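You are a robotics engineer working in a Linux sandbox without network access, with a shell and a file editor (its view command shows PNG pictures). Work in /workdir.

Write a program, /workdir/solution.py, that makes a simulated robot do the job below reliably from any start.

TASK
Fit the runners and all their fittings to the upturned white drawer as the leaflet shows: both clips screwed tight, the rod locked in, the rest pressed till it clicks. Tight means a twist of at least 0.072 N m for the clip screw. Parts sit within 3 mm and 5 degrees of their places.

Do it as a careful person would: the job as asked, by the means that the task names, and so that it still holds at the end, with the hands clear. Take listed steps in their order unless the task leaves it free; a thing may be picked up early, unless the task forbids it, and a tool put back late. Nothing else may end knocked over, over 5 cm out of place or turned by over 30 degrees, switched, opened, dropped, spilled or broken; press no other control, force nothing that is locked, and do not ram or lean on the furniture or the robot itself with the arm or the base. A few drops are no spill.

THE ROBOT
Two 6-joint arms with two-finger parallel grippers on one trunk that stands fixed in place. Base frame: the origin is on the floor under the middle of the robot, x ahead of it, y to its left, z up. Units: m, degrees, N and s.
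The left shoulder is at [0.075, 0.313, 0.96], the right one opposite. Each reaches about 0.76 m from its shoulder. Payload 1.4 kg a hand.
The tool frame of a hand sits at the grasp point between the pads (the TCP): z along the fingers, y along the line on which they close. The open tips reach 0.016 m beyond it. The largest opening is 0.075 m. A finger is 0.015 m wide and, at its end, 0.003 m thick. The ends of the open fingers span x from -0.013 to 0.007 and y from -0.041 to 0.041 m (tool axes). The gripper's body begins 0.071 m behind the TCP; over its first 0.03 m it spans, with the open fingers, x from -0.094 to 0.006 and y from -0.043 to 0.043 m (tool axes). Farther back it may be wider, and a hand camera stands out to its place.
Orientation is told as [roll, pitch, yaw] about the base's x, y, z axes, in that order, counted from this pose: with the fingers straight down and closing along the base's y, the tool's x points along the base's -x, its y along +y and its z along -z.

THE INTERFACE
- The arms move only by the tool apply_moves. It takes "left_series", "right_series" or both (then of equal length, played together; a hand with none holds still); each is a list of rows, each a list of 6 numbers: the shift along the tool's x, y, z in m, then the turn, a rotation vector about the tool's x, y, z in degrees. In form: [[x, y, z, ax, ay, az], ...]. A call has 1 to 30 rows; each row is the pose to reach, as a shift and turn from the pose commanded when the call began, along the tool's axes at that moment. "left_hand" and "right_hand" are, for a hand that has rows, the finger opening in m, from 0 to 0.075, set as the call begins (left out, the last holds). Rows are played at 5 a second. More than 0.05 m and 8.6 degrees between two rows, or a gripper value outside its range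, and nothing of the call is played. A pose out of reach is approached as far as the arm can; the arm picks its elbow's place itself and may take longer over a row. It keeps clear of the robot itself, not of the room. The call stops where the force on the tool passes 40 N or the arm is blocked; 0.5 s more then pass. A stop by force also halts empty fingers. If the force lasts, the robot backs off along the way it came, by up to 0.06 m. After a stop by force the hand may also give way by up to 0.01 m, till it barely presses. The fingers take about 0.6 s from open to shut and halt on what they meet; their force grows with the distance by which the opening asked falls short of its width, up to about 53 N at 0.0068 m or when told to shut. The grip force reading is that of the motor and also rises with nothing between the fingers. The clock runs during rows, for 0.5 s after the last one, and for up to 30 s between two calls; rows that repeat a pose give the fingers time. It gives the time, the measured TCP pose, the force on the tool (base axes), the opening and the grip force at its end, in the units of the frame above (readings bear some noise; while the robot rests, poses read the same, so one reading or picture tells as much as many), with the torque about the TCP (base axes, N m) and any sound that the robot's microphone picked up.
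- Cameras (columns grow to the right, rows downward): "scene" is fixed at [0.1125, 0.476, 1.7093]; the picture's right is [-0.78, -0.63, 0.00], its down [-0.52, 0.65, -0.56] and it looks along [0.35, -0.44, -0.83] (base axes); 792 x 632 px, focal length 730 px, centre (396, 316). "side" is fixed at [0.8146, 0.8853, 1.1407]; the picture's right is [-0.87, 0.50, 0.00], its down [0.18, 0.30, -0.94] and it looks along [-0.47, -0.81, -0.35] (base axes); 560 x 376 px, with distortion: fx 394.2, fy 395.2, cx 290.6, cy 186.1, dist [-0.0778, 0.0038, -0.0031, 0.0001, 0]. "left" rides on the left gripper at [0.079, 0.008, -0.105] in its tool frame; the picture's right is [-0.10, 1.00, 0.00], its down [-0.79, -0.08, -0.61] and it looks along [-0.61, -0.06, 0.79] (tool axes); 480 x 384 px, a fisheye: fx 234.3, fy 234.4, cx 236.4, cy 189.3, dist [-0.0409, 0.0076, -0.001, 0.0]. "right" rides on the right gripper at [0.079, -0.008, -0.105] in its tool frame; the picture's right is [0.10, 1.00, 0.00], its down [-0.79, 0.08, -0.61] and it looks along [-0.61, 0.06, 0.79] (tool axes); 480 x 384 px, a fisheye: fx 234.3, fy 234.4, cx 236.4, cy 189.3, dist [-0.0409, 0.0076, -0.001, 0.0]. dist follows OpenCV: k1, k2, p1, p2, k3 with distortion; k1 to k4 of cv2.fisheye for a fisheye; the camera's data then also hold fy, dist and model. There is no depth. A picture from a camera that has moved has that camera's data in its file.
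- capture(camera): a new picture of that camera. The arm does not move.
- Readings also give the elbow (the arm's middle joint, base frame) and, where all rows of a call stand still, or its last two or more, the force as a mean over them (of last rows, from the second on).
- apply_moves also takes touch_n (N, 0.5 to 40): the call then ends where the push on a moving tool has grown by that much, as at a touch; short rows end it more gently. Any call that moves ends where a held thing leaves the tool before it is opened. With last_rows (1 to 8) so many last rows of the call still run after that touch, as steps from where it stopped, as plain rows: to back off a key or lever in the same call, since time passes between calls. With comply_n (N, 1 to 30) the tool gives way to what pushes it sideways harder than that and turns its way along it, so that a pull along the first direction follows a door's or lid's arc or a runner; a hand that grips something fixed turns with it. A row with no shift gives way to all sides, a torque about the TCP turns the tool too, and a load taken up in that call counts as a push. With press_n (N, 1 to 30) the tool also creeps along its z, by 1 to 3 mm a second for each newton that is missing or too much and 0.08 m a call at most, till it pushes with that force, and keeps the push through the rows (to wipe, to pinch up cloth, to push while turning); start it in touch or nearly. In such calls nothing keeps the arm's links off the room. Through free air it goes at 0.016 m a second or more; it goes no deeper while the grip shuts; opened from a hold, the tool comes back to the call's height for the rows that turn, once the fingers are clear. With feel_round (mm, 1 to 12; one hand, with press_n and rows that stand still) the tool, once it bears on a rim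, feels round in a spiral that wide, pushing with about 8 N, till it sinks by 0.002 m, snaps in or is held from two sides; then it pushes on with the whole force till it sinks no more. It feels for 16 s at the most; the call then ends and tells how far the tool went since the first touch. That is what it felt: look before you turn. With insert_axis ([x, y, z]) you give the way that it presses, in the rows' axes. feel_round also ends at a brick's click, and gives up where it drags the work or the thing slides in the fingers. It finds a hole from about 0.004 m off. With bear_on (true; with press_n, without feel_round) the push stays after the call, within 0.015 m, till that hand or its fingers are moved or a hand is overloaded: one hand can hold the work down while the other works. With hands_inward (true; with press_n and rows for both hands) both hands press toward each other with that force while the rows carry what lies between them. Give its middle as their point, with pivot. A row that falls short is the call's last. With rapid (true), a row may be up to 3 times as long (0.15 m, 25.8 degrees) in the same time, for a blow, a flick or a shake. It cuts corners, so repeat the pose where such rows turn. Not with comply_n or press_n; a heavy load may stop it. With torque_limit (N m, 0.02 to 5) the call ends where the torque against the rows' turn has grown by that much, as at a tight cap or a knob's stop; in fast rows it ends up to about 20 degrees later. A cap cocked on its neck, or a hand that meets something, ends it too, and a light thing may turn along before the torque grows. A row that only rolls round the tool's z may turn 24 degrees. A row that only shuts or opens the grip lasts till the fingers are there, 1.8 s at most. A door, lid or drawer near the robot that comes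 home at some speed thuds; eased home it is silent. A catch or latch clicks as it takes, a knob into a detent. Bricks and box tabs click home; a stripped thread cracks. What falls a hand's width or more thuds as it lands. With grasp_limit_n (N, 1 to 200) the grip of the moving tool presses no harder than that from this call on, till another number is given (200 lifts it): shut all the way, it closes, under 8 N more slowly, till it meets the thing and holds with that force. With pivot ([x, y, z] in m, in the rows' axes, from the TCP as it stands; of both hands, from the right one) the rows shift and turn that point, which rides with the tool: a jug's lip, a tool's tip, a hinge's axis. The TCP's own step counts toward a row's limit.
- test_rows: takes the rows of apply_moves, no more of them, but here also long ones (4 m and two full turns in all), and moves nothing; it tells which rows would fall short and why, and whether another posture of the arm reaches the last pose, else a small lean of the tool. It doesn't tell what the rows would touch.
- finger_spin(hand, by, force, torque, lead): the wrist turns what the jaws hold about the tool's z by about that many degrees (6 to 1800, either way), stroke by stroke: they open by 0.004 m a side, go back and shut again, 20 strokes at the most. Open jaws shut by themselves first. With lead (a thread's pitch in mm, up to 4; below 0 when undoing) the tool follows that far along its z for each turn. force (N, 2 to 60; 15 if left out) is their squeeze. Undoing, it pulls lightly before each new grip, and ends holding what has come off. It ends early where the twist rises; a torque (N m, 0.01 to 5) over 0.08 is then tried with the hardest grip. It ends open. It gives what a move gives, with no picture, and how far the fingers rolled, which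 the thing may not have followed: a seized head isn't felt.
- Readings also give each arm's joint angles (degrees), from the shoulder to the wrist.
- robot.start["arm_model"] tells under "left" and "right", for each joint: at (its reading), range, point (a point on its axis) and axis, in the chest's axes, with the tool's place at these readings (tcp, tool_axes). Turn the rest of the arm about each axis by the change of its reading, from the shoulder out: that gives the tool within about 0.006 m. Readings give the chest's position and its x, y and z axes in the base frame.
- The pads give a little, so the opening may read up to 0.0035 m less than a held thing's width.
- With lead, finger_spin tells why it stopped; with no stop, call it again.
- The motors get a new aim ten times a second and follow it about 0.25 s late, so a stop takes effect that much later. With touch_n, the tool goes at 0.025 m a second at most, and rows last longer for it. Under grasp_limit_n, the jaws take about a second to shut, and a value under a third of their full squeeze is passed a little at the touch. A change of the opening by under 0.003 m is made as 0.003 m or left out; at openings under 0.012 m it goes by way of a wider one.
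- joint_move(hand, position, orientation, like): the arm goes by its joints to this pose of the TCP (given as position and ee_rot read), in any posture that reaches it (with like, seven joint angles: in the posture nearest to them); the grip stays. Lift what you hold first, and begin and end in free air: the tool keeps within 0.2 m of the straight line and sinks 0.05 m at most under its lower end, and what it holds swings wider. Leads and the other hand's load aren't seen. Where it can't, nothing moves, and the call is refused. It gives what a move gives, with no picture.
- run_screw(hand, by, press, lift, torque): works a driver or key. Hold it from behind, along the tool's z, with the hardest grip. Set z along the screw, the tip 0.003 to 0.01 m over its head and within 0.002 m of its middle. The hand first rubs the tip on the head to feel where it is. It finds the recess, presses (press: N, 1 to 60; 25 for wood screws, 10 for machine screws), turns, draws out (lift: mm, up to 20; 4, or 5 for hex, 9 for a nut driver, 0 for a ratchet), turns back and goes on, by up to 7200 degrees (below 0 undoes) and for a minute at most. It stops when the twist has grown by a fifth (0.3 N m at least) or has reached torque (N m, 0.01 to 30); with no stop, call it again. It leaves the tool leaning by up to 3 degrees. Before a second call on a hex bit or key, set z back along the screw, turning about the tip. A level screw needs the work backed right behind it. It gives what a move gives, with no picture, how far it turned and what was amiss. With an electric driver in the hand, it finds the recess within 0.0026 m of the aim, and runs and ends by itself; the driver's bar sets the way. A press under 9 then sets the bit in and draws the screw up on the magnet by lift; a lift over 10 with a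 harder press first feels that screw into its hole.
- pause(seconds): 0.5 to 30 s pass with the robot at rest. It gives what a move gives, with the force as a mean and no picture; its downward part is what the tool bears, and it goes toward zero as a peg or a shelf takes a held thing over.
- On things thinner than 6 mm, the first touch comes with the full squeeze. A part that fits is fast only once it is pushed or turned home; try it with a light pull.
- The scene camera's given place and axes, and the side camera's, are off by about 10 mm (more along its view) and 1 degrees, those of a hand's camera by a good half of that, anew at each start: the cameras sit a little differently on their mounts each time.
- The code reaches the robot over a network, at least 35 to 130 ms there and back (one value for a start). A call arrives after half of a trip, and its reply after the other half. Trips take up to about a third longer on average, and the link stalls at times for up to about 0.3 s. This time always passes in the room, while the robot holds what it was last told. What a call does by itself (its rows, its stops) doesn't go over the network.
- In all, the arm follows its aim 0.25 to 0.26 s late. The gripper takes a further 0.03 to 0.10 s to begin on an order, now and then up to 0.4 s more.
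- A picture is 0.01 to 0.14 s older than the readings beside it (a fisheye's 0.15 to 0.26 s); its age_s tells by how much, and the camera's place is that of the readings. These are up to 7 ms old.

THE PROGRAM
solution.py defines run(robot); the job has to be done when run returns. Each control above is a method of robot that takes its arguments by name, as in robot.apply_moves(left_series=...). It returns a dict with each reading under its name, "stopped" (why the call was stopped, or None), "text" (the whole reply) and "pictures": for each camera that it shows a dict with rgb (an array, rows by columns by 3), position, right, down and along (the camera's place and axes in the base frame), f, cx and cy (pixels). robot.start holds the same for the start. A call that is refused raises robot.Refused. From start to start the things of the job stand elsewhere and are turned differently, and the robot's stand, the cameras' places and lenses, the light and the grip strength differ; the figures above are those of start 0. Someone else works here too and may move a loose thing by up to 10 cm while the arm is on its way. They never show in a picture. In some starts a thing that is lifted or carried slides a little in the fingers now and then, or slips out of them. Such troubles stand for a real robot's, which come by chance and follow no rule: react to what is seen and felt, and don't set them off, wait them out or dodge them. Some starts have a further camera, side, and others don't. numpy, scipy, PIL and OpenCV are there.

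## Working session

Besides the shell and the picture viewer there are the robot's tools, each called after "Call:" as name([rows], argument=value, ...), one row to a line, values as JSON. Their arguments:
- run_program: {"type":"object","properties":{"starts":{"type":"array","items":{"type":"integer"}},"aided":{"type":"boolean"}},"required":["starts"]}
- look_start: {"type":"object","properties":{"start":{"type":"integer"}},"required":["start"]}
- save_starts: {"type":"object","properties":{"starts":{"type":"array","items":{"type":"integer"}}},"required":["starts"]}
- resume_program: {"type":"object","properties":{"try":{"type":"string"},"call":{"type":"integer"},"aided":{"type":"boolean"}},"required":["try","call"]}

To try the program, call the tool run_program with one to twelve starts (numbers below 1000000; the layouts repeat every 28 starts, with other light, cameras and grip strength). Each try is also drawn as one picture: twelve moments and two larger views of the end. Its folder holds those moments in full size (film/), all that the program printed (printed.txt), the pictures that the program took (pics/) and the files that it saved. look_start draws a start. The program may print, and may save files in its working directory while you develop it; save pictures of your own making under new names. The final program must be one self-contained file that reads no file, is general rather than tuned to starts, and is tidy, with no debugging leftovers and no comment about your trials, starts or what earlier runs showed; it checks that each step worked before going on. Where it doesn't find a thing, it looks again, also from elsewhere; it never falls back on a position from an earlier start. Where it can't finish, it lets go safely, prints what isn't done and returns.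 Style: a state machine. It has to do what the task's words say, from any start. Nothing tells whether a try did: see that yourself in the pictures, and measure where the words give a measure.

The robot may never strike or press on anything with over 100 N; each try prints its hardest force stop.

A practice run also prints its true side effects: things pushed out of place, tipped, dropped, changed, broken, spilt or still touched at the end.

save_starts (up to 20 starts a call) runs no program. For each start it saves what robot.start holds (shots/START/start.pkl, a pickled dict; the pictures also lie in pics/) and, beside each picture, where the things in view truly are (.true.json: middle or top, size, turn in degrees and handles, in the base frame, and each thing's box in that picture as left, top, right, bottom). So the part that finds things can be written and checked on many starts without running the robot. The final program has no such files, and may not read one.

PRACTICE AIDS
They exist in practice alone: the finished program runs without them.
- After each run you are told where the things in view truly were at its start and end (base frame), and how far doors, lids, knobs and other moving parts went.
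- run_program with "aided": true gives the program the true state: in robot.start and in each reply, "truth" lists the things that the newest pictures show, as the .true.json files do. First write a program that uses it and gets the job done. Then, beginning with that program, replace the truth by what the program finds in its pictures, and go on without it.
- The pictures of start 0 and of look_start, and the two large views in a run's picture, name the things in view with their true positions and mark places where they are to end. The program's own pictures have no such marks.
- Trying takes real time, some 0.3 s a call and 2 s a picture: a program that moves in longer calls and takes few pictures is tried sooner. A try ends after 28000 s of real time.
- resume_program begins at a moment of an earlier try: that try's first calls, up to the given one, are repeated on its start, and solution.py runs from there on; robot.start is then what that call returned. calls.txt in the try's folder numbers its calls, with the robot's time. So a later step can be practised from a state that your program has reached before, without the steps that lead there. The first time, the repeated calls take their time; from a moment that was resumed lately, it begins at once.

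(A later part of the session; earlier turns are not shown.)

```bash
cd /workdir && cat src/h_grasp.py
```

```text
# ---------------------------------------------------------------- ways to hold a part

GRIP_POINT = vec(1, 0, 7) * MM
TAKING_GAPS = ((7, 7, 0.0), (4.5, 4.5, 0.4), (2.7, 2.7, 1.3), (1.2, 6, 2.2), (6, 1.2, 2.2))
LEAVING_GAPS = ((3.5, 3.5, 0.0), (1.7, 1.7, 0.8))
TIGHTNESS = vec(np.inf, 4.0, 1.8, 0.7, 0.0)
REGRASP = 5.0
SEAT, ANY_REST = -1, -2
TIPS = (0, 24, 51, 12)
SLANTS = attitudes(range(0, 66, 5), 10)
STAGES = [(-0.09, 0.3), (-0.11, 0.23), (-0.03, 0.23), (0.0, 0.31), (-0.03, 0.02), (0.07, 0.25), (-0.1, 0.34), (0.04, 0.03),
          (-0.04, 0.495), (0.04, 0.5), (-0.1, 0.52), (-0.01, 0.545)]


def pad_lines():
    """Places on and round a pad in mm: x, z, how far the pad recedes there, and 1 on its rim, 2 inside, 0 beside it."""
    profile, rows = np.array(FINGER)[::-1], []
    for z in (12.7, 10.6, 8.6, 6.6, 4.5, 2, -1, -5, -11, -19, -30, -44, -60):
        near, far, recess = (np.interp(z, profile[:, 0], profile[:, k]) for k in (1, 2, 3))
        for x in np.linspace(far + 0.3, near - 0.3, 2 + int((near - far) / (2.6 if z > -3 else 9))):
            rows.append([x, z, recess, 0 if z > 11 else 1 + (-3 < z < 9 and far + 1.5 < x < near - 1.5)])
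        rows += [[x, z, recess, 0] for x in (far - 2, near + 2)]
    return np.array(rows, np.float32)


PAD = pad_lines()


def extents(solids, points, axis):
    """Where lines through the points, along an axis of the solids' frame, first enter and last leave them."""
    low, high = np.full(len(points), np.inf), np.full(len(points), -np.inf)
    for s in solids:
        across = np.delete(np.arange(3), axis)
        at = np.flatnonzero(((points >= s.V.min(0)) & (points <= s.V.max(0)))[:, across].all(1))
        slope = np.where(np.abs(s.N[:, axis]) < 1e-6, 1e-6, s.N[:, axis])
        t = -(points[at][:, across] @ s.N[:, across].T + s.D) / slope
        enter, leave = t[:, slope < 0].max(1), t[:, slope > 0].min(1)
        at, enter, leave = at[enter < leave], enter[enter < leave], leave[enter < leave]
        low[at], high[at] = np.minimum(low[at], enter), np.maximum(high[at], leave)
    return low, high


class Grips:
    """Tool poses in a part's frame that hold it, with the width held, the width to pass over, a cost,
    and a number that grips of one attitude at about one place share."""

    def __init__(self, R, p, width, span, cost, family):
        self.R, self.p, self.width, self.span, self.cost, self.family = R, p, width, span, cost, family

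    def __len__(self):
        return len(self.p)

    @staticmethod
    def single(held, width):
        G = inv(held)
        return Grips(G[None, :3, :3], G[None, :3, 3], vec(width), vec(width), vec(0), np.zeros(1, int))

    @staticmethod
    def of(part):
        solids = [s for s in part.shape.solids if not s.flat]
        main = np.vstack([s.V for s in solids[:3 if part.kind.name == 'bearing' else 1]])
        low, high = np.maximum(main.min(0), -0.078), np.minimum(main.max(0), 0.078)
        if part.kind.name == 'damper':
            solids = solids[:-1]
        elif part.kind.name == 'screw':
            low[2] = -0.006
        steps = [np.linspace(a + MM, b - MM, 7 if b - a > 0.012 else 5) for a, b in zip(low, high)]
        along = None if part.axis is None else int(part.axis.argmax())
        found = []
        for axis in range(3) if along is None else (1, along):
            u, v = np.delete(np.arange(3), axis)
            spots = np.array([a * np.eye(3)[u] + b * np.eye(3)[v] for a in steps[u] for b in steps[v]])
            for sign in (1, -1)[:1 if axis == 1 and len(part.twins) > 1 else 2]:
                for swing in range(0, 1 if axis == along else 360, 5 if part.kind.name == 'screw' else 10):
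                    y = sign * np.eye(3)[axis]
                    z = turn(y, swing) @ np.eye(3)[u]
                    found.append(Grips._tried(part, solids, np.c_[np.cross(y, z), y, z], spots, axis, len(found)))
        return Grips(*map(np.concatenate, zip(*found)))

    @staticmethod
    def _tried(part, solids, R, spots, axis, attitude):
        p = spots - R @ GRIP_POINT
        lines = p[:, None] + (PAD[:, :2] * MM) @ R[:, ::2].T
        low, high = (e.reshape(len(p), -1) for e in extents(solids, lines.reshape(-1, 3), axis))
        low, high, on, inner = low + PAD[:, 2] * MM, high - PAD[:, 2] * MM, PAD[:, 3] > 0, PAD[:, 3] > 1
        bottom, top = np.minimum(low[:, on].min(1), 1), np.maximum(high[:, on].max(1), -1)
        both = (low < bottom[:, None] + 0.4 * MM) & (high > top[:, None] - 0.4 * MM)
        middle, count = (top + bottom) / 2, (both & inner).sum(1)
        span = 2 * np.maximum(high.max(1) - middle, middle - low.min(1))
        p[:, axis] += middle
        palm = (part.shape.points[::4] - p[:, None]) @ R
        clear = ~((palm[..., 2] < -0.06) & (palm[..., 0] > -0.1) & (palm[..., 0] < 0.11)).any(1)
        keep = np.flatnonzero((count > 1) & (span < WIDEST - 0.004) & (top - bottom > 0.003) & clear)
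        touch = both[keep] & on
        centre = touch @ PAD[:, :2] / touch.sum(1, keepdims=True)
        spread = np.sqrt((touch * ((PAD[:, :2] - centre[:, None]) ** 2).sum(2)).sum(1) / touch.sum(1))
        depth = TIP / MM - np.where(touch, PAD[:, 1], 99).min(1)
        lever = np.linalg.norm(np.delete(spots[keep] - part.balance, axis, 1), axis=1) / (0.6 * part.shape.radius + 0.004)
        cost = 2.5 / spread + 8 / depth ** 2 + 1.5 * (np.abs(centre[:, 0] - 1) / 6) ** 3 + 0.6 * lever ** 2 - 0.7
        family = 8 * attitude + np.fix(spots[keep, 0] / 0.0255).astype(int)
        return np.repeat(R[None], len(keep), 0), p[keep], (top - bottom)[keep], span[keep], cost, family


def ways_up(arm, R, p, sliding):
    """The way up from each tool pose; with sliding, one that keeps the pads sliding along the part.
    A hand that is down at the table, with the trunk over it, leaves backward."""
    under = (p[:, 2] + TIP * R[:, 2, 2] < 0.016) & (apply(inv(arm.calibration.base), p)[:, 0] < 0.2) & (R[:, 2, 0] > 0.3)
    ways = np.where(under[:, None], -R[:, :, 2] * vec(1, 1, 0.5), EZ - sliding * R[:, 2, 1:2] * R[:, :, 1])
    return ways / np.linalg.norm(ways, axis=1, keepdims=True)


def rate(arm, space, R, p, width, span, gaps, rise=0.0):
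    """The cost of standing at each tool pose with the fingers round a part, and the number of the best gaps."""
    cost, choice = np.full(len(p), np.inf), np.zeros(len(p), int)
    at = np.flatnonzero(R[:, 2, 2] < -0.25)
    if len(at):
        q, room = arm.calibration.joints_many(R[at], p[at], span[at] + 0.012)
        at, q, room = at[room > 2], q[room > 2], room[room > 2]
    if len(at) and rise:
        room = np.minimum(room, arm.calibration.joints_many(R[at], p[at] + rise * ways_up(arm, R[at], p[at], 0), span[at] + 0.012)[1])
        at, q, room = at[room > 2], q[room > 2], room[room > 2]
    if not len(at):
        return cost, choice
    shut = space.clearance(arm.hand, R[at], p[at], q, width[at])
    for k, (a, b, price) in enumerate(gaps):
        i = np.flatnonzero((cost[at] > price + TIGHTNESS[shut]) & (span[at] + (a + b) * MM < WIDEST))
        if len(i):
            j = at[i]
            level = space.clearance(arm.hand, R[j], p[j] + R[j, :, 1] * (a - b) * MM / 2, q[i], span[j] + (a + b) * MM)
            total = price + TIGHTNESS[np.minimum(level, shut[i])]
            choice[j[total < cost[j]]] = k
            cost[j] = np.minimum(cost[j], total)
    wrist = apply(inv(arm.calibration.base), p[at] + R[at] @ WRIST)
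    cost[at] += np.maximum(6 / room - 0.4, 0) + 1.5 * R[at, 2, 1] ** 2 + 3 * ((wrist[:, 0] < 0.16) & (wrist[:, 2] < 0.79))
    return cost, choice


def pinches(points, middle, radius, R):
    """Places at which the tool, turned by R, pinches a body of these points: turns, places, widths, spans and costs."""
    up = unit(EZ - R[2, 1] * R[:, 1])
    across = np.cross(R[:, 1], up)
    sides = np.linspace(*np.clip(np.percentile((points - middle) @ across, (15, 85)), -0.06, 0.06), 5)
    p = np.array([middle + s * across + h * up for s in sides for h in (-0.007, -0.0045, -0.002, 0, 0.002)]) - R @ GRIP_POINT
    x, y, z = ((points @ R)[None] - (p @ R)[:, None]).astype(np.float32).transpose(2, 0, 1)
    depth = TIP - z
    inside = np.minimum(np.minimum(depth, 0.0068 - x), 0.75 * (x + 0.003 + 0.9 * depth))
    (low, high), (first, last), (inner, outer) = ((np.where(m, y, 1).min(1), np.where(m, y, -1).max(1))
                                                  for m in (inside > 0, inside > -0.002, (inside > 0) & (depth > 0.003)))
    keep = (outer - inner > 0.004) & (high - low < 0.06)
    ends = [(inside > 0) & (np.abs(y - end[:, None]) < 0.0008) for end in (low, high)]
    a, b = (np.c_[(x * m).sum(1), (z * m).sum(1)] / np.maximum(m.sum(1), 1)[:, None] for m in ends)
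    width, centre = np.maximum(high - low, MM), (high + low) / 2
    lever = np.linalg.norm(((middle - p) @ R)[:, ::2] - (a + b) / 2, axis=1) / (0.6 * radius + 0.004)
    slant = np.linalg.norm(a - b, axis=1) / width
    cost = 3 * slant ** 2 + ((width - outer + inner) / 0.002) ** 2 + 1.5 * lever ** 2
    keep &= cost < 6
    span = 2 * np.maximum(last - centre, centre - first)
    return np.repeat(R[None], keep.sum(), 0), (p + np.outer(centre, R[:, 1]))[keep], width[keep], span[keep], cost[keep]


def placed(grips, R, p):
    """The grips' tool poses for a part at each of these poses, and the number of the grip in each."""
    return (R[:, None] @ grips.R).reshape(-1, 3, 3), (grips.p @ R.transpose(0, 2, 1) + p[:, None]).reshape(-1, 3), \
        np.tile(np.arange(len(grips)), len(R))


def turned(R, p, turns, pivots):
    return turns @ R, pivots + (turns @ (p - pivots)[..., None])[..., 0]


class Plan:
    """Chooses grips that bring a part home, by way of laying it down and taking it anew where one grip won't do."""

    def __init__(self, arm, part, space, owner=None):
        """With owner, the plan of the hand on the part's side, that hand goes on from where this one lays the part down."""
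        if part.grips is None:
            part.grips = Grips.of(part)
        self.arm, self.part, self.space, self.grips, self.owner = arm, part, space, part.grips, owner
        self.onward = np.mean([self.at_seat(self.grips, lift).min(0) for lift in (0, -0.0006)], 0)
        self.stages = self.values = None

    def at_seat(self, grips, lift):
        """The cost of bringing the part home with each grip, for each of its turns that look the same."""
        part = self.part
        at = part.seat[:3, 3] + (part.kind.stands + lift) * EZ
        R, p, g = placed(grips, part.seat[:3, :3] @ part.twins, np.tile(at, (len(part.twins), 1)))
        cost = rate(self.arm, self.space, R, p, grips.width[g], grips.span[g], LEAVING_GAPS, part.kind.depth + 0.006)[0]
        at = np.flatnonzero(np.isfinite(cost))
        if len(at):
            pegs = ((part.pegs - grips.p[g[at]])[:, None] @ grips.R[g[at]])[:, 0]
            pushing = loaded(self.arm.hand, self.arm.calibration.joints_many(R[at], p[at])[0], pegs, -part.kind.push * EZ)
            cost[at] += np.clip(5 - room_of(self.arm.hand, pushing, grips.width[g[at]]), 0, 30)
        overhang = np.linalg.norm((R @ (WRIST - GRIP_POINT))[:, :2], axis=1)
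        aside = np.linalg.norm((grips.p + grips.R @ GRIP_POINT - part.pegs)[g, :2], axis=1) / (0.012 + 0.1 * part.shape.radius)
        return (cost + 3 * (1 + R[:, 2, 2]) + 5 * overhang + 0.6 * np.minimum(aside, 1.5) ** 2).reshape(len(part.twins), -1)

    def _stances(self, grips, down, tip):
        """Tool poses for the part lying on the plane z = 0, or held up to tip degrees short of that, from where it falls
        into place; their costs, grips and turns."""
        part = self.part
        turns, corners = facing(down) @ part.twins, (part.hull - part.balance).T.astype(np.float32)
        R, p, g = placed(grips, turns, -turns @ part.balance)
        twin = np.repeat(np.arange(len(turns)), len(grips))
        keep = R[:, 2, 2] < -math.cos(math.radians(75 + tip))
        keep &= (np.abs(R[:, 2, 1]) < 0.3) | (part.axis is None or len(grips) == 1)
        R, p, g, twin = R[keep], p[keep], g[keep], twin[keep]
        lean = np.cross(R[:, :, 2], -EZ) + 1e-9
        if part.long:
            lean = turns[twin, :, 0] * np.copysign(1, (lean * turns[twin, :, 0]).sum(1, keepdims=True))
        axes, tilts = lean / np.linalg.norm(lean, axis=1, keepdims=True), np.radians(np.arange(0, tip + 10, 3))
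        up = (np.cos(tilts)[:, None, None] * EZ + np.sin(tilts)[:, None, None] * np.cross(EZ, axes))[:, :, None] @ turns[twin]
        tall = -(up[:, :, 0].astype(np.float32) @ corners).min(2)
        steps = np.maximum((np.diff(tall, axis=0) > 0).cumprod(0).sum(0) - 3, 0)
        R, p = turned(R, p, Rotation.from_rotvec(axes * tilts[steps, None]).as_matrix() if len(R) else R, 0 * p)
        p[:, 2] += 0.0015 * (tip > 0) + tall[steps, np.arange(len(p))]
        sides = SKIN[:, 3] * R[:, 2, 1:2] * (grips.span[g, None] / 2 + 0.003)
        heights = (R[:, 2] @ SKIN[:, :3].T * MM + p[:, 2:] + sides) / MM
        level = sum((heights > np.take(HEADROOM, k + SKIN[:, 4].astype(int))).all(1) for k in range(4))
        cost = TIGHTNESS[level] + 0.5 * (tip > 0) + 0.15 * steps + np.maximum(steps - 8, 0)
        keep = (level > 0) & (R[:, 2, 2] < -0.25)
        return R[keep], p[keep], cost[keep], g[keep], twin[keep]

    def _on_stages(self, grips, rest, gaps, tip):
        """For each stage of this rest and each grip: the cost of standing there, and the tool poses that were judged."""
        stages = [s for s in self.stages if s[0] == rest]
        costs = np.full((len(stages), len(grips)), np.inf)
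        if not stages:
            return costs, []
        R, p, flat, g, twin = self._stances(grips, self.part.rests[rest][0], tip)
        if not len(p):
            return costs, []
        order = np.argsort(flat + 0.3 * grips.cost[g])
        _, first, member = np.unique((twin * 10000 + grips.family[g])[order], return_index=True, return_inverse=True)
        first, member = order[first], member[np.argsort(order)]
        frames = np.array([s[1] for s in stages])
        Rs, ps, _ = placed(Grips(R[first], p[first], *[None] * 4), frames[:, :3, :3], frames[:, :3, 3])
        each = np.tile(g[first], len(stages))
        cost = rate(self.arm, self.space, Rs, ps, grips.width[each], grips.span[each], gaps, 0.02)[0].reshape(len(stages), -1)
        cost = cost[:, member] + flat - np.minimum(flat[first][member], np.minimum(cost[:, member], 4))
        cost += 8 * (tip > 0 and self.part.rests[rest][1] < 20)
        np.minimum.at(costs, (np.arange(len(stages))[:, None], g), cost)
        return costs, [frame @ pose(R[i], p[i]) for frame, i in zip(frames, cost.argmin(1))]

    def _places(self, side):
        """The middles of the stages on one side: on the drawer, on the board and on the table."""
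        return [apply(self.space.table, vec(x, y * side, 0)) if y > 0.43 else vec(x, y * side, (BOARD_TOP if y > 0.15 else FLOOR_TOP) * MM)
                for x, y in STAGES]

    def _find_stages(self):
        """Flat free places where the part can lie: the rest, a frame on the ground and the part's pose."""
        part, space, self.stages, places = self.part, self.space, [], 0
        for at in self._places(part.side):
            before = len(self.stages)
            if places == 4 or abs(at[1]) < 0.15 and list(PAINTS)[main_paint(part)] in ('ivory', 'steel', 'grey'):
                continue
            for rest, (down, margin) in enumerate(part.rests):
                for yaw in range(0, 360 * (margin > 9), 30):
                    frame, R = pose(turn(EZ, yaw), at), facing(down)
                    T = frame @ pose(R, -R @ part.balance - EZ * (R[2] @ (part.hull - part.balance).T).min())
                    points = apply(T, part.shape.points[::5])
                    if np.abs(space.height(points, 5) - HEADROOM[5] * MM - at[2]).max() < 0.002:
                        self.stages.append((rest, frame, T))
            places += len(self.stages) > before
        self.stages.sort(key=lambda s: s[0])

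    def widen(self):
        """Works out what it costs to get home from each stage, and with each grip by way of a stage."""
        if self.stages is not None:
            return
        if self.owner:
            self.owner.widen()
            self.stages, self.values = self.owner.stages, self.owner.values
        else:
            self._find_stages()
            self.values = np.zeros(0)
        if not self.stages:
            return
        rests = range(len(self.part.rests))
        tips = TIPS[:2 + self.part.long]
        lay = np.min([np.vstack([self._on_stages(self.grips, rest, LEAVING_GAPS[:1], tip)[0] for rest in rests]) for tip in tips], 0)
        if self.owner:
            self.onward = np.minimum(self.onward, (lay + self.values[:, None]).min(0))
            return
        take = np.vstack([self._on_stages(self.grips, rest, TAKING_GAPS[1:2], 0)[0] for rest in rests]) + self.grips.cost
        risk = np.array([REGRASP + 25 / self.part.rests[s[0]][1] + 4 * self.part.spills.count(s[0]) for s in self.stages])
        for _ in range(4):
            self.values = (take + self.onward).min(1) + risk
            self.onward = np.minimum(self.onward, (lay + self.values[:, None]).min(0))

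    def _as_it_lies(self):
        """What it costs to get home from a stage on which the part lies as it does now."""
        rest = self.part.nearest_rest()
        return min([value for value, stage in zip(self.values, self.stages) if stage[0] == rest] + [80])

    def _best(self, R, p, width, span, cost, failed):
        """Of these tool poses round the part: the number, the open hand's pose, the opening and the cost of the best, or None."""
        if not len(p):
            return None
        more, choice = rate(self.arm, self.space, R, p, width, span, TAKING_GAPS, 0.02)
        cost = cost + more + 1.0 * (1 + R[:, 2, 2])
        for T in failed:
            cost += 4 * np.exp((np.sum(R * T[:3, :3], (1, 2)) - 3) / 0.15)
        for i in np.argsort(cost)[:min(np.isfinite(cost).sum(), 60)]:
            a, b, _ = TAKING_GAPS[choice[i]]
            tool, opening = pose(R[i], p[i] + R[i, :, 1] * (a - b) * MM / 2), span[i] + (a + b) * MM
            if self.open_above(tool, opening):
                return i, tool, opening, cost[i]
        return None

    def _gripping(self, failed):
        """The best of the grips that hold the part squarely."""
        part, grips, twins = self.part, self.grips, self.part.twins
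        R, p, g = placed(grips, part.T[:3, :3] @ twins, np.tile(part.T[:3, 3], (len(twins), 1)))
        at = np.flatnonzero((R[:, 2, 2] < -0.3) & np.isfinite(self.onward[g]))
        g = g[at]
        found = self._best(R[at], p[at], grips.width[g], grips.span[g], grips.cost[g] + self.onward[g], failed)
        if found is None:
            return None
        i, tool, opening, cost = found
        lying = part.T @ pose(twins[at[i] // len(grips)])
        held = inv(pose(grips.R[g[i]], grips.p[g[i]]))
        return Take(self, tool, opening, grips.width[g[i]], held, lying, cost - self.onward[g[i]], cost, False)

    def _snatching(self, failed):
        """The best way to pinch the part anyhow, only to carry it to where it can be gripped squarely."""
        part, R = self.part, SLANTS[np.abs(SLANTS[:, 2, 1]) < 0.5]
        points = apply(part.T, part.shape.points[::1 + len(part.shape.points) // 350]).astype(np.float32)
        middle = apply(part.T, part.balance)
        nearest = points[np.linalg.norm(points - self.arm.calibration.base[:3, 3] - shoulder(self.arm.hand), axis=1).argmin()]
        R = R[self.arm.calibration.joints_many(R, (middle + nearest) / 2 - R @ GRIP_POINT, 0.03)[1] > 1]
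        R = R[np.argsort(2 * R[:, 2, 1] ** 2 + R[:, 2, 2] + np.random.default_rng(len(failed)).uniform(0, 1.5, len(R)))[:900]]
        found = [pinches(points, middle, part.shape.radius, attitude) for attitude in R]
        if not found:
            return None
        R, p, width, span, cost = map(np.concatenate, zip(*found))
        found = self._best(R, p, width, span, cost + 2.5, failed)
        if found is None:
            return None
        i, tool, opening, cost = found
        return Take(self, tool, opening, width[i], inv(pose(R[i], p[i])) @ part.T, part.T, cost, cost + self._as_it_lies() + 1.5, True)

    def open_above(self, T, opening):
        p = T[:3, 3] + np.outer((0.004, 0.01, 0.018, 0.026), ways_up(self.arm, *stack([T]), 1)[0])
        R = np.repeat(T[None, :3, :3], len(p), 0)
        q, room = self.arm.calibration.joints_many(R, p, opening)
        return room.min() > 0.5 and self.space.clearance(self.arm.hand, R, p, q, opening, 1).all()

    def take(self, failed=()):
        """The best way to take the part from where it lies, or None; failed lists tool poses that didn't work."""
        best = self._gripping(failed)
        if best is None or best.cost > REGRASP + 3:
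            self.widen()
            best = self._gripping(failed)
        if self.part.state == 'loose' and (best is None or best.cost > REGRASP + 3 and best.strain > 2.5):
            best = cheapest([best, self._snatching(failed)])
        return best

    def leave(self, held, width, home=True):
        """Where the held part is to go: its pose, and the number of the rest that it is to lie on, or SEAT, or ANY_REST."""
        grip, part = Grips.single(held, width), self.part
        direct = np.min([self.at_seat(grip, lift)[:, 0] + lift / 0.001 for lift in (0, 0.0015)], 0) + (0 if home else np.inf)
        options = [(direct.min() - 2, part.seat @ pose(part.twins[direct.argmin()]), SEAT)]
        if direct.min() > REGRASP + 3:
            self.widen()
            for rest in range(len(part.rests)):
                values = np.minimum(self.values[[s[0] == rest for s in self.stages]], 90)
                for tip in TIPS:
                    costs, tools = self._on_stages(grip, rest, LEAVING_GAPS, tip)
                    options += [(cost + value, tool @ held, rest) for cost, value, tool in zip(costs[:, 0], values, tools)]
        best = min(options, key=lambda option: option[0])
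        return best[1:] if np.isfinite(best[0]) else (self._anyhow(held, width), ANY_REST)

    def _anyhow(self, held, width):
        """The pose in which the part comes nearest to a stage, however it then falls."""
        turns, corners = SLANTS[SLANTS[:, 2, 2] < -0.7][::3], apply(held, self.part.hull)
        lowest = (turns[:, 2] @ corners.T).min(1)
        bottom = np.minimum(lowest, skin_at(turns, 0 * turns[:, 0], width + 0.007)[..., 2].min(1) - 0.0015)
        offsets = -(turns @ corners.mean(0)) * vec(1, 1, 0) - np.outer(bottom, EZ)
        places = [place * vec(1, 1, 0) for place in self._places(self.arm.side)]
        p = np.vstack([offsets + place + self.space.height(place, 7) * EZ - HEADROOM[7] * MM * EZ for place in places])
        R, widths = np.tile(turns, (len(places), 1, 1)), np.full(len(p), width)
        cost = np.minimum(rate(self.arm, self.space, R, p, widths, widths, LEAVING_GAPS, 0.02)[0], 50)
        drop = p[:, 2] + np.tile(lowest, len(places)) - np.repeat([self.space.height(place) for place in places], len(turns))
        best = np.argmin(cost + drop / 0.002 + R[:, 2, 2])
        return pose(R[best], p[best]) @ held


class Take:
    """A planned grip: the tool's pose and opening, the width held, the part's pose in the hand and where it lies,
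    the cost of the grip alone (strain) and with all that follows, and whether it is a mere pinch."""

    def __init__(self, plan, tool, opening, width, held, lying, strain, cost, rough):
        self.plan, self.tool, self.opening, self.width, self.held = plan, tool, opening, width, held
        self.lying, self.strain, self.cost, self.rough = lying, strain, cost, rough


def cheapest(takes):
    return min(filter(None, takes), key=lambda take: take.cost, default=None)


# ---------------------------------------------------------------- bringing a part into reach

HOOK_ATTITUDES = attitudes(range(30, 66, 5), 8)
HANDLES = {'left': ((-60, 60), 0.022, 0.02), 'right': ((-80, -50, -20, 10, 35, 60, 85), 0.0185, 0.046)}
DRAG_LIFT = 11


def slide(hand, distance):
    """The board's motion when this hand's end goes so far away from the robot and the other end stays."""
    return nudge(np.r_[0, 0, 0, 0, 0, -SIGN[hand] * distance / (HANDLE_Y + 0.43)], -0.43 * SIGN[hand] * EY)


def handle(arm, space, distance):
    """The tool's pose on the rod's cradle or on the driver's rails for dragging the board so far, or None.
    The hand leans the way that it pulls, as its wrist is weak across."""
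    places, depth, width = HANDLES[arm.hand]
    way, best = np.sign(distance), (np.inf, None)
    for lean in range(5, 46, 5):
        R = np.repeat([turn(EY, way * lean) @ DOWN], len(places), 0)
        lowest = skin_at(R[:1], np.zeros((1, 3)), 0.0, SKIN[:TIP_SKIN])[..., 2].min()
        p = np.array([[x * MM - R[0, 0] @ GRIP_POINT, HANDLE_Y * arm.side, depth - lowest] for x in places])
        q, room = arm.calibration.joints_many(R, p)
        for shift in (0, distance):
            moved, reaching = arm.calibration.joints_many(R, p + shift * EX)
            pulling = loaded(arm.hand, moved, GRIP_POINT, DRAG_LIFT * EZ + 12 * way * EX)
            room = np.minimum(room, np.minimum(reaching, room_of(arm.hand, pulling) + 2))
        level = space.clearance(arm.hand, R, p + MM * EZ, q, width + 0.012)
        cost = abs(lean - 32 + 8 * way) / 8 + TIGHTNESS[level] + np.where(room > 0.5, np.clip(7 - room, 0, None), np.inf)
        if cost.min() < best[0]:
            best = cost.min(), pose(R[0], p[cost.argmin()])
    return best[1]


def hook(arm, part, space, crowded, length):
    """Tool poses that draw the part toward the shoulder, with the shut fingertips behind it; crowded is the space with the part."""
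    middle = apply(part.T, part.balance) * vec(1, 1, 0)
    way = unit((apply(arm.calibration.base, shoulder(arm.hand)) - middle) * vec(1, 1, 0))
    across, top = np.cross(EZ, way), crowded.height(middle + np.outer(np.arange(-0.01, 0.01, MM), way)).max()
    R = HOOK_ATTITUDES[HOOK_ATTITUDES[:, :, 2] @ way < -0.4]
    skin = skin_at(R, 0 * R[:, 0], 0.0, SKIN[SKIN[:, 4] < 2])
    tips = skin[np.arange(len(R)), skin[..., 2].argmin(1)]
    best, steps = (np.inf, []), np.arange(0, length + 0.01, 0.005)
    for height in np.arange(0.002, max(top - 0.0045, 0.0021), 0.003):
        below = skin[..., 2] - tips[:, 2:] < max(top - height, 0.004)
        low, high = np.where(below, skin @ across, 1).min(1), np.where(below, skin @ across, -1).max(1)
        starts = middle + np.outer(height - tips[:, 2], EZ) - np.outer(tips @ way, way) - np.outer((low + high) / 2, across)
        at = np.arange(len(R))
        for behind in np.arange(0.004, part.shape.radius + 0.05, 0.002):
            p = starts[at] - behind * way
            q, room = arm.calibration.joints_many(R[at], p, 0.0) if len(at) else (None, at)
            if not (room > 2).any():
                break
            at, p, q, room = (a[room > 2] for a in (at, p, q, room))
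            free = crowded.clearance(arm.hand, R[at], p, q, 0.0, 3) > 2
            cost = 3 * (1 + R[at, 2, 2]) + 4 * (height / top) ** 2 + 6 / room - (high - low)[at] / 0.02
            for i in np.flatnonzero(free)[np.argsort(cost[free])][:5]:
                Rs, ps = np.repeat(R[None, at[i]], len(steps), 0), p[i] + np.outer(steps, way)
                qs, rooms = arm.calibration.joints_many(Rs, ps, 0.0)
                count = np.cumprod((rooms > 2) & (space.clearance(arm.hand, Rs, ps, qs, 0.0, 2) > 1)).sum()
                total = cost[i] + 4 * (1 - count / len(steps))
                if count > 3 and total < best[0]:
                    best = total, [pose(Rs[0], place) for place in ps[:count]]
            at = at[~free]
    return best[1]
```

```bash
cd /workdir && cat src/f_scene.py src/g_space.py
```

```text
# ---------------------------------------------------------------- what is known of the scene

class Part:
    """One part: where it belongs, where it is (T) and in what state: slot, loose, lost, held, set (in its holes) or home."""

    def __init__(self, kind, hand):
        self.kind, self.hand, self.side = kind, hand, SIGN[hand]
        self.name = kind.name if kind.name == 'rod' else f'{hand} {kind.name}'
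        self.long = kind.name in ('runner', 'rod')
        self.shape = Shape(mirrored(kind.solids(self.side), self.side), 3 if self.long else 1.5)
        flip = vec(1, self.side, 1) * MM
        self.slot = pose(None, kind.slot * flip)
        self.seat = pose(turn(EZ, 90) if kind.name == 'rod' else None, kind.seat * flip)
        self.T, self.state = self.slot, 'slot'
        self.axis = EX if kind.name == 'rod' else EZ if kind.folds == ROUND else None
        spins = [np.eye(3)] if self.axis is None else [turn(self.axis, a) for a in range(0, 360, 15)]
        self.twins = np.array([turn(EZ, a) @ R for a in (0, 180)[:max(kind.folds, 1)] for R in spins])
        self.hull = self.shape.V[ConvexHull(self.shape.V).vertices]
        self.balance = np.average([s.V.mean(0) for s in self.shape.solids], 0, [ConvexHull(s.V).volume for s in self.shape.solids])
        self.rests, self.grips = self._rests(), None
        self.pegs = vec(0, 0, 0) if kind.name == 'rod' else self.shape.V[self.shape.V[:, 2] < -MM].mean(0) * vec(1, 1, 0)
        self.glints = kind.name == 'screw'
        self.hint = self.doubted = self.presumed = None
        self.failed, self.spills, self.touched = [], [], False
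        self.tries = self.hooked = self.turned = self.spared = 0

    def _rests(self):
        """The part's downward directions when it lies on a flat top, each with the tilt that it then survives."""
        V = self.hull
        if self.axis is not None:
            V = V[np.abs(V[:, 1]) < 0.01 * MM]
            V = np.vstack([V + 0.05 * EY, V - 0.05 * EY])
        hull, rests = ConvexHull(V), []
        for e in hull.equations:
            height = -(e[:3] @ self.balance + e[3])
            if any(between(e[:3], d) < 2 for down, _ in rests for d in self.twins @ down) or height > 0.04:
                continue
            flat = (V[np.abs(V @ e[:3] + e[3]) < 0.05 * MM] - self.balance) @ facing(e[:3]).T
            margin = math.degrees(math.atan2(-ConvexHull(flat[:, :2]).equations[:, 2].max(), height))
            if margin > 2:
                rests.append((e[:3], margin))
        return rests

    def nearest_rest(self):
        """The number of the steady rest that is most like the way the part lies."""
        return int(np.argmax([(-self.twins @ down @ self.T[2, :3]).max() + (margin > 9) for down, margin in self.rests]))

    def body(self, T=None):
        return Body(self.shape, self.T if T is None else T, self.name)

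    def nearest(self, T, goal):
        """Of the poses that look the same as T, the one nearest to goal."""
        R = max(T[:3, :3] @ self.twins, key=lambda R: np.sum(R * goal[:3, :3]))
        if self.axis is not None:
            R = R @ exp3(self.axis * (log3(R.T @ goal[:3, :3]) @ self.axis))
        return pose(R, T[:3, 3])

    def apart(self, A, B):
        """How far the part's farthest point moves from one pose to the other."""
        return float(np.linalg.norm(apply(self.nearest(A, B), self.hull) - apply(B, self.hull), axis=1).max())


def facing(down):
    """The least turn that makes this direction point down."""
    axis = np.cross(down, -EZ)
    return turn(axis if norm(axis) > 1e-6 else EY, between(down, -EZ))


def foot_at(feet, y):
    """How far behind the board's first place the leaflets stand on the table; feet holds a line for each side."""
    left, right = (middle + slope * (y - 0.26 * SIGN[hand]) for hand, (middle, slope) in feet.items())
    return np.where(y > -0.005, left, right)


class Scene:
    def __init__(self):
        self.table = Body(Shape(table_solids(), 20), np.eye(4), 'table')
        self.board = Body(Shape(board_solids(), 4), np.eye(4), 'board')
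        self.driver = Body(Shape(driver_solids(), 10), np.eye(4), 'driver')
        self.drawer = Body(Shape(drawer_solids(), 3), np.eye(4), 'drawer')
        self.parts = [Part(kind, hand) for kind in KINDS.values() for hand in SIGN if (kind.name, hand) != ('rod', 'right')]
        self.feet = {hand: (0.22, 0.0) for hand in SIGN}
        self.ground = ground_heights(self.table.T, self.feet)

    def follow(self, M):
        """Takes in that the board has slid by M, and with it the frame in which all is told."""
        self.table = self.table.moved(inv(M))
        self.ground = ground_heights(self.table.T, self.feet)
        for part in self.parts:
            if part.hint is not None and part.hint[2] < BOARD_TOP * MM:
                x, y, z = apply(inv(M), part.hint)
                part.hint = vec(math.copysign(max(abs(x), 0.187), x) if abs(y) < 0.43 else x, y, z)

    def displaced(self, hand):
        """How much farther from the robot this hand's end of the board is than it was at first."""
        return apply(inv(self.table.T), HANDLE_Y * SIGN[hand] * EY)[0]

    def in_range(self, points):
        """Whether points lie where nothing but the table and the job's things is to be seen."""
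        x, y, z = apply(inv(self.table.T), points).T
        behind = foot_at(self.feet, y) - 0.005 + 0.2 * (np.abs(y) > 0.56)
        on_board = (z > 0.01) & (np.abs(points[:, :2]) < (0.176, 0.431)).all(1)
        return on_board | (z > -0.001) & (x > -0.1945) & (x < behind) & (y > -0.6) & (y < 0.58)

    def part(self, kind, hand):
        return next(p for p in self.parts if p.kind.name == kind and p.hand == hand)

    def bodies(self, *states, without=None):
        return [p.body() for p in self.parts if p.state in states and p is not without]

    def landmarks(self, without=None):
        return [self.board, self.drawer] + self.bodies('slot', 'home', without=without)

    def surroundings(self, without=None):
        return [self.table, self.driver] + self.bodies('loose', 'set', without=without)

    def locate(self, view, covariance, without=None, start=None):
        """Corrects a view's pose by the board and what is fixed on it; covariance is about the camera's place."""
        moving, fixed, eye = self.landmarks(without), self.surroundings(without), view.T[:3, 3]
        prior = np.linalg.inv(covariance)

        def merit(fit):
            x = offset_of(fit.M, eye)
            return fit.score - min(0.012 * x @ prior @ x, 0.15 if fit.count > 300 else 1.0)

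        spread = view.focal[0] * (math.sqrt(np.trace(covariance[3:, 3:])) + math.sqrt(np.trace(covariance[:3, :3])) / 0.2)
        fits = [Fit([view], moving, fixed, eye, prior, start, (5, 3.5, 2.5, 1.5))]
        if merit(fits[0]) < 0.55 or spread > 10 and start is None:
            for start in best_swings(view, moving, fixed, min(max(2 * spread, 10), 36), (-4, -2, 0, 2, 4) if spread > 12 else (0,), 3):
                fits.append(Fit([view], moving, fixed, eye, prior, start, (10, 8, 6, 4, 2.5, 1.5)))
                if merit(fits[-1]) > 0.6:
                    break
        best = max(fits, key=merit)
        return best, merit(best)


def about(covariance, old, new):
    """The covariance of a shift and turn about one point, told about another."""
    A = np.eye(6)
    A[:3, 3:] = np.cross(np.eye(3), new - old).T
    return A @ covariance @ A.T


def look(arm, scene, without=None, load=None):
    """A picture from the hand whose pose is found from the scene; the arm learns from it. load is a body in the tool frame."""
    view, tool = arm.view(), arm.pose()
    fingers = view.own
    view.own = fingers + ([] if load is None else [load.moved(inv(arm.mount))])
    eye = view.T[:3, 3]
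    doubt = 4 * about(arm.calibration.doubt(arm.q), tool[:3, 3], eye)
    start = search_board(view, scene, np.eye(4), 0.09, 8)[1] if arm.calibration.last is None else None
    fit, view.score = scene.locate(view, doubt, without, start)
    if view.score > 0.4 and fit.count > 60:
        view.T = inv(fit.M) @ view.T
        tool = view.T @ inv(arm.mount)
        arm.calibration.learn(arm.q, arm.lag(), tool, *(about(C, eye, tool[:3, 3]) for C in (doubt, fit.covariance)))
    view.tool, view.own = tool, fingers
    return view


def search_board(view, scene, middle, reach, swing):
    """The score and the pose of the board that fits the view best, within this reach and swing of a pose."""
    bodies = [scene.board, scene.drawer]
    edges = Edges(view, [b.moved(middle) for b in bodies], [scene.table.moved(middle)] + view.riders(), 150)
    if len(edges) < 20:
        return 0.0, middle
    steps = np.linspace(-reach, reach, 41 if reach < 0.1 else 61)
    shifts = np.array([[x, y, 0] for x in steps for y in steps])
    places, totals = [], []
    for yaw in np.linspace(-swing, swing, 2 * round(swing / 3) + 1):
        M = nudge(np.r_[0, 0, 0, 0, 0, math.radians(yaw)], middle[:3, 3])
        P, _, normal = edges.place(M)
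        pixels = view.project((P[:, None] + shifts).reshape(-1, 3))
        pure = edges.response(pixels.reshape(len(P), -1, 2), normal, 2.5)[1] * view.inside(pixels).reshape(len(P), -1)
        totals.append(edges.weight @ (pure ** 2 / (pure ** 2 + 2.0 ** 2)))
        places += [shifted(M @ middle, shift) for shift in shifts]
    found = []
    for i in np.argsort(-np.concatenate(totals))[:200]:
        if len(found) < 4 and all(gap(places[i], T)[0] > 0.1 * reach + 0.005 for _, T, _ in found):
            fit = Fit([view], [b.moved(places[i]) for b in bodies], [], places[i][:3, 3], stiffness(0.02, 2),
                      None, (14, 10, 8, 6, 4, 2.5, 1.5))
            found.append((fit.score * (fit.count > 150), places[i], fit.M @ places[i]))
    return max(found, key=lambda f: f[0])[::2]


def find_board(pictures, scene):
    """The board's pose in the base frame from the first picture that shows it, or None."""
    for camera in ('scene', 'side', 'left', 'right'):
        if camera in pictures:
            view = View(pictures[camera])
            score, T = search_board(view, scene, pose(None, (0.45, 0, TABLE_HEIGHT)), 0.24, 18)
            if score > 0.35:
                eye = view.T[:3, 3]
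                ray = T[:3, 3] - eye
                return pose(turn(EZ, math.degrees(math.atan2(T[1, 0], T[0, 0]))), eye + ray * (TABLE_HEIGHT - eye[2]) / ray[2])
    return None


# ---------------------------------------------------------------- free space

MARGINS = (0.5, 1.5, 2.5, 4, 6, 9, 13, 18)
HEADROOM = (0.3, 0.7, 1.0, 1.2, 4, 8, 12, 17)
BALLS, BALL_MARGINS, BALL_LEVELS = (21, 35, 47), (0, 3, 6), (0, 2, 3, len(MARGINS))
CORNER, CELLS = vec(-0.48, -0.68), (940, 1360)
TRAVEL = 5


def hand_points():
    """Points on a hand's skin in mm, with the finger that carries each and how much extra room it wants."""
    rows = []
    profile = np.array(FINGER)[::-1]
    for z in (TIP / MM, 8, 5, 2, -1, -4, -8, -13, -18, -24, -30, -37, -45, -53, -62, -71):
        near, far, a, b, c, d = (np.interp(z, profile[:, 0], profile[:, k]) for k in range(1, 7))
        zone = int(z < -6) + int(z < -32)
        for s in np.linspace(0, 1, 2 + int((near - far) / (7, 10, 20)[zone])):
            skin = [c + s * (d - c)] + [a + s * (b - a)] * (s in (0, 1))
            rows += [[near + s * (far - near), side * y, z, side, zone] for y in skin for side in (1, -1)]
    rows += [[x, y, z, 0, 2] for x in (-94, -69, -44, -19, 6) for y in (-43, 0, 43) for z in (-71, -86, -101) if y or x in (-94, 6)]
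    rows += [[-88, 0, -115, 0, 2], [10, 0, -114, 0, 3], [35, 0, -114, 0, 3], [58, 0, -114, 0, 3]]
    return np.array(sorted(rows, key=lambda row: row[4]), np.float32)


SKIN = hand_points()
TIP_SKIN = int((SKIN[:, 4] == 0).sum())


def skin_at(R, p, opening, rows=SKIN):
    points = (rows[:, :3] * MM) @ R.transpose(0, 2, 1).astype(np.float32) + p[:, None].astype(np.float32)
    return points + rows[:, 3:4] * (R[:, :, 1] * (np.asarray(opening) / 2).reshape(-1, 1)).astype(np.float32)[:, None]


def paint_heights(heights, bodies):
    for body in bodies:
        for s in body.shape.solids:
            if s.flat:
                continue
            V = apply(body.T, s.V)
            low = np.clip(np.floor((V[:, :2].min(0) - CORNER) / MM), 0, CELLS).astype(int)
            high = np.clip(np.ceil((V[:, :2].max(0) - CORNER) / MM), 0, CELLS).astype(int)
            x, y = (CORNER[k] + (np.arange(low[k], high[k]) + 0.5) * MM for k in (0, 1))
            top, bottom = np.full((len(x), len(y)), 1.0), np.full((len(x), len(y)), -1.0)
            for n, d in zip(s.N @ body.T[:3, :3].T, s.D):
                level = -(d - n @ body.T[:3, 3] + n[0] * x[:, None] + n[1] * y) / (n[2] if abs(n[2]) > 1e-5 else 1e-5)
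                top, bottom = (np.minimum(top, level), bottom) if n[2] > -1e-5 else (top, np.maximum(bottom, level))
            window = heights[low[0]:high[0], low[1]:high[1]]
            np.maximum(window, np.where(top >= bottom, top * 1e4, -1000).astype(np.int16), out=window)
    return heights


def ground_heights(table, feet):
    """The table at this pose, with the leaflets behind the board and the room's sides, in tenths of a mm."""
    u, v = np.meshgrid(*[CORNER[k] / MM + np.arange(CELLS[k], dtype=np.float32) + 0.5 for k in (0, 1)], indexing='ij')
    x, y = (a * u + b * v + c / MM for a, b, _, c in inv(table)[:2])
    heights = np.where(x > -196, 0.0, -100.0)
    behind = x - foot_at(feet, y * MM) / MM + 4
    heights = np.where(behind > 0, np.minimum(1.74 * behind, 270), heights)
    heights[(y > 640) & (x > -196)] = 100
    heights[y < -585] = 600
    return (heights * 10).astype(np.int16)


def disk(radius):
    s = np.arange(-int(radius + 0.5), int(radius + 0.5) + 1)
    return (np.hypot(s[:, None], s) <= radius + 0.5).astype(np.uint8)


class Space:
    """Height maps of what stands on the table, grown by several margins."""

    def __init__(self, scene, without=None):
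        self.table = scene.table.T
        self.heights = grown = paint_heights(scene.ground.copy(), scene.landmarks(without) + scene.surroundings(without)[1:])
        self.fine = np.empty((len(MARGINS), *CELLS), np.int16)
        reached = 0
        for k, (margin, headroom) in enumerate(zip(MARGINS, HEADROOM)):
            grown, reached = cv2.dilate(grown, disk(int(margin + 0.5) - reached)), int(margin + 0.5)
            self.fine[k] = grown + int(10 * headroom)
        small = cv2.dilate(self.heights, np.ones((4, 4), np.uint8), anchor=(0, 0))[::4, ::4]
        self.coarse = np.array([np.max([cv2.dilate(small, disk(s * r / 4)) + int(10 * r * math.sqrt(1 - max(s - 0.2, 0) ** 2))
                                        for s in (0.3, 0.55, 0.8, 1.0)], 0) for r in BALLS])

    @staticmethod
    def cells(points, size=1):
        i, j = (np.clip(((points[..., k] - CORNER[k]) * (1000 / size)).astype(np.int32), 0, CELLS[k] // size - 1) for k in (0, 1))
        return i * (CELLS[1] // size) + j

    def height(self, points, level=None):
        return (self.heights if level is None else self.fine[level]).ravel()[self.cells(np.asarray(points))] * 1e-4

    def levels(self, points, zones, most):
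        """For each set of points, how many of the margins it keeps: 0 means that it strikes something."""
        cells, z = self.cells(points) + zones * self.heights.size, points[..., 2] * 1e4
        kept, alive = np.zeros(len(points), int), np.arange(len(points))
        for level in range(most):
            at = np.minimum(cells[alive] + level * self.heights.size, cells[alive] % self.heights.size + self.fine[1:].size)
            alive = alive[(z[alive] > self.fine.ravel()[at]).all(1)]
            kept[alive] += 1
        return kept

    def clearance(self, hand, R, p, q, opening, most=4, spare=0.0):
        """The number of margins that the hand keeps at each of these poses."""
        opening = np.broadcast_to(opening, len(p))
        centres, sizes = balls_at(hand, R, p, q), np.array([0, 1, 1, 2, 2, 2])
        over = centres[..., 2] - self.coarse.ravel()[self.cells(centres, 4) + sizes * self.coarse[0].size] * 1e-4
        kept = np.minimum(np.take(BALL_LEVELS, np.searchsorted(BALL_MARGINS, (over.min(1) - spare) / MM)), most)
        for rows in (SKIN[:TIP_SKIN], SKIN[TIP_SKIN:]):
            alive = np.flatnonzero(kept)
            for i in np.array_split(alive, 1 + len(alive) // 2000):
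                kept[i] = np.minimum(kept[i], self.levels(skin_at(R[i], p[i], opening[i], rows), rows[:, 4].astype(np.int32), most))
        return kept

    def sight(self, eyes, point):
        """Whether the point can be seen from each of these places."""
        s = np.r_[np.arange(0.004, 0.04, 0.004), np.arange(0.04, 0.2, 0.01)]
        ways = (eyes - point) / np.linalg.norm(eyes - point, axis=1, keepdims=True)
        line = point + ways[:, None] * s[:, None]
        return (line[..., 2] > self.height(line)).all(1)


def stack(poses):
    poses = np.asarray(poses)
    return poses[:, :3, :3], poses[:, :3, 3]


def route(arm, space, goal, load=None):
    """Joint angles to pass on the way to the joint angles goal, clear of everything; load is points in the tool frame."""
    hand, start, opening = arm.hand, arm.q, max(arm.opening, arm.width)

    def raised(q, height, back):
        T = forward(hand, q)
        inward = unit((shoulder(hand) - T[:3, 3]) * vec(1, 1, 0))
        return np.clip(solve(hand, shifted(T, height * EZ + back * inward)), FLOOR + 0.06, HIGH - 0.06)

    def kept(stops):
        path = np.vstack([np.linspace(a, b, 2 + int(np.abs(b - a).max() / 0.03)) for a, b in zip(stops, stops[1:])])
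        R, p = arm.calibration.true_many(path)
        levels = space.clearance(hand, R, p, path, opening, TRAVEL + 1, 0.001)
        if load is not None:
            levels = np.minimum(levels, space.levels(load @ R.transpose(0, 2, 1) + p[:, None], 0, TRAVEL + 1))
        ends = [np.linalg.norm(p - p[k], axis=1) + 0.15 * np.abs(path - path[k]).max(1) for k in (0, -1)]
        wanted = np.minimum(np.minimum(levels[0] + ends[0] // 0.02, levels[-1] + ends[1] // 0.02), TRAVEL + 1)
        room = room_of(hand, path, opening)
        cramped = np.maximum(min(room[0], room[-1], 2.0) - 0.5 - room, 0).sum()
        overboard = 0 if load is None else np.maximum(min(p[0, 0], p[-1, 0], -0.15) - 0.012 - p[:, 0], 0).sum() / 0.05
        floor = np.minimum(np.minimum(p[0, 2] + 0.3 * ends[0], p[-1, 2] + 0.3 * ends[1]) - 0.008, 0.065)
        skimming = np.maximum(floor - p[:, 2], 0).sum() / 0.03
        return float(np.sum(np.maximum(wanted - levels, 0) ** 2 * (1 + 3 * (levels < 2))) + cramped + overboard + skimming)

    plans = [[start, goal]]
    low = [forward(hand, q)[2, 3] - TABLE_HEIGHT for q in (start, goal)]
    for top in (0.06, 0.1, 0.14, 0.18, 0.22, 0.27):
        for back in (0.0, 0.05, -0.06, -0.12):
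            lifts = [[raised(q, h, back * (h > 0.03)) for h in sorted({min(top - z, 0.03), top - z}) if h > 0]
                     for q, z in zip((start, goal), low)]
            plans.append([start] + lifts[0] + lifts[1][::-1] + [goal])
    for top in (0.2, 0.27):
        lifts = [raised(q, max(top - z, 0), 0) for q, z in zip((start, goal), low)]
        plans.append([start, lifts[0], arm.rest, lifts[1], goal])
    backed = [[solve(hand, forward(hand, q) @ pose(None, -0.07 * EZ))] if room_of(hand, raised(q, 0.04, 0)[None], opening)[0] < 1 else []
              for q in (start, goal)]
    if any(backed):
        plans += [[start] + backed[0] + plan[1 + 2 * len(backed[0]):-1 - 2 * len(backed[1])] + backed[1] + [goal] for plan in plans]
    faults = []
    for plan in plans:
        faults.append(kept(plan))
        if faults[-1] == 0:
            break
    return plans[int(np.argmin(faults))][1:], min(faults)


def attitudes(leans, step):
    """Tool orientations: every lean in every direction, with every roll."""
    turns = [turn(EZ, a) @ turn(EY, -lean) @ turn(EZ, roll - a) @ DOWN for lean in leans
             for a in np.arange(0, 360, 360 / max(1, round(360 * math.sin(math.radians(lean)) / step)))
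             for roll in np.arange(-180, 180, step)]
    return np.array(turns)


VIEW_ATTITUDES = attitudes((0, 15, 30, 45, 60), 20)
VIEW_RAYS = np.array([[0, -0.15, 1], [0, -0.5, 1], [0.45, -0.25, 1], [-0.45, -0.25, 1], [0, 0.1, 1]])


def viewpoint(arm, space, point, distance, others=(), steep=1.0):
    """Joint angles from which the hand's camera sees the point well, and from another side than the others did."""
    rays = VIEW_RAYS / np.linalg.norm(VIEW_RAYS, axis=1, keepdims=True)
    spots = np.vstack([apply(arm.mount, rays * distance * s) for s in (1, 1.25, 1.6, 2.1)])
    R = np.repeat(VIEW_ATTITUDES, len(spots), 0)
    p = point - (VIEW_ATTITUDES @ spots.T).transpose(0, 2, 1).reshape(-1, 3)
    q, room = arm.calibration.joints_many(R, p)
    eyes = p + R @ arm.mount[:3, 3]
    far = np.linalg.norm(eyes - point, axis=1)
    ways = (eyes - point) / far[:, None]
    cost = 3 * np.log(far / distance) + steep * 3 * (1 - ways[:, 2]) + 0.5 * np.abs(q - arm.q).max(1) \
        + np.tile([0, 0.2, 0.3, 0.3, 0.3], len(p) // len(rays))
    for eye in others:
        cost += 4 * np.exp(-(np.degrees(np.arccos(np.clip(ways @ unit(eye - point), -1, 1))) / 32) ** 2)
    for shunned in arm.shunned:
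        cost += 8 * np.exp(-((q - shunned) ** 2).sum(1) / 0.3)
    tips = p[:, 2] + TIP * R[:, 2, 2] - 0.04 * np.abs(R[:, 2, 1])
    order = np.flatnonzero((room > 4) & (tips > max(point[2] + 0.022, 0.036)))
    order = order[np.argsort(cost[order])][:1500]
    if not len(order):
        return None
    free = space.clearance(arm.hand, R[order], p[order], q[order], WIDEST, TRAVEL + 3, 0.006) > TRAVEL + 2
    hidden = sum(~space.sight(eyes[order], point + d * EZ) for d in (0.0, 0.006, 0.014))
    eye, spot = (apply(inv(arm.calibration.base), P) for P in (eyes[order], point))
    passing = eye + (spot - eye) * np.clip((eye[:, 2:] - 0.857) / np.maximum(eye[:, 2:] - spot[2], MM), 0, 1)
    hidden = hidden + np.clip((0.195 - passing[:, 0]) / 0.005, 0, 6) * (np.abs(passing[:, 1]) < 0.47)
    total = cost[order] + hidden + 100 * ~free
    return q[order[total.argmin()]] if total.min() < 50 else None
```

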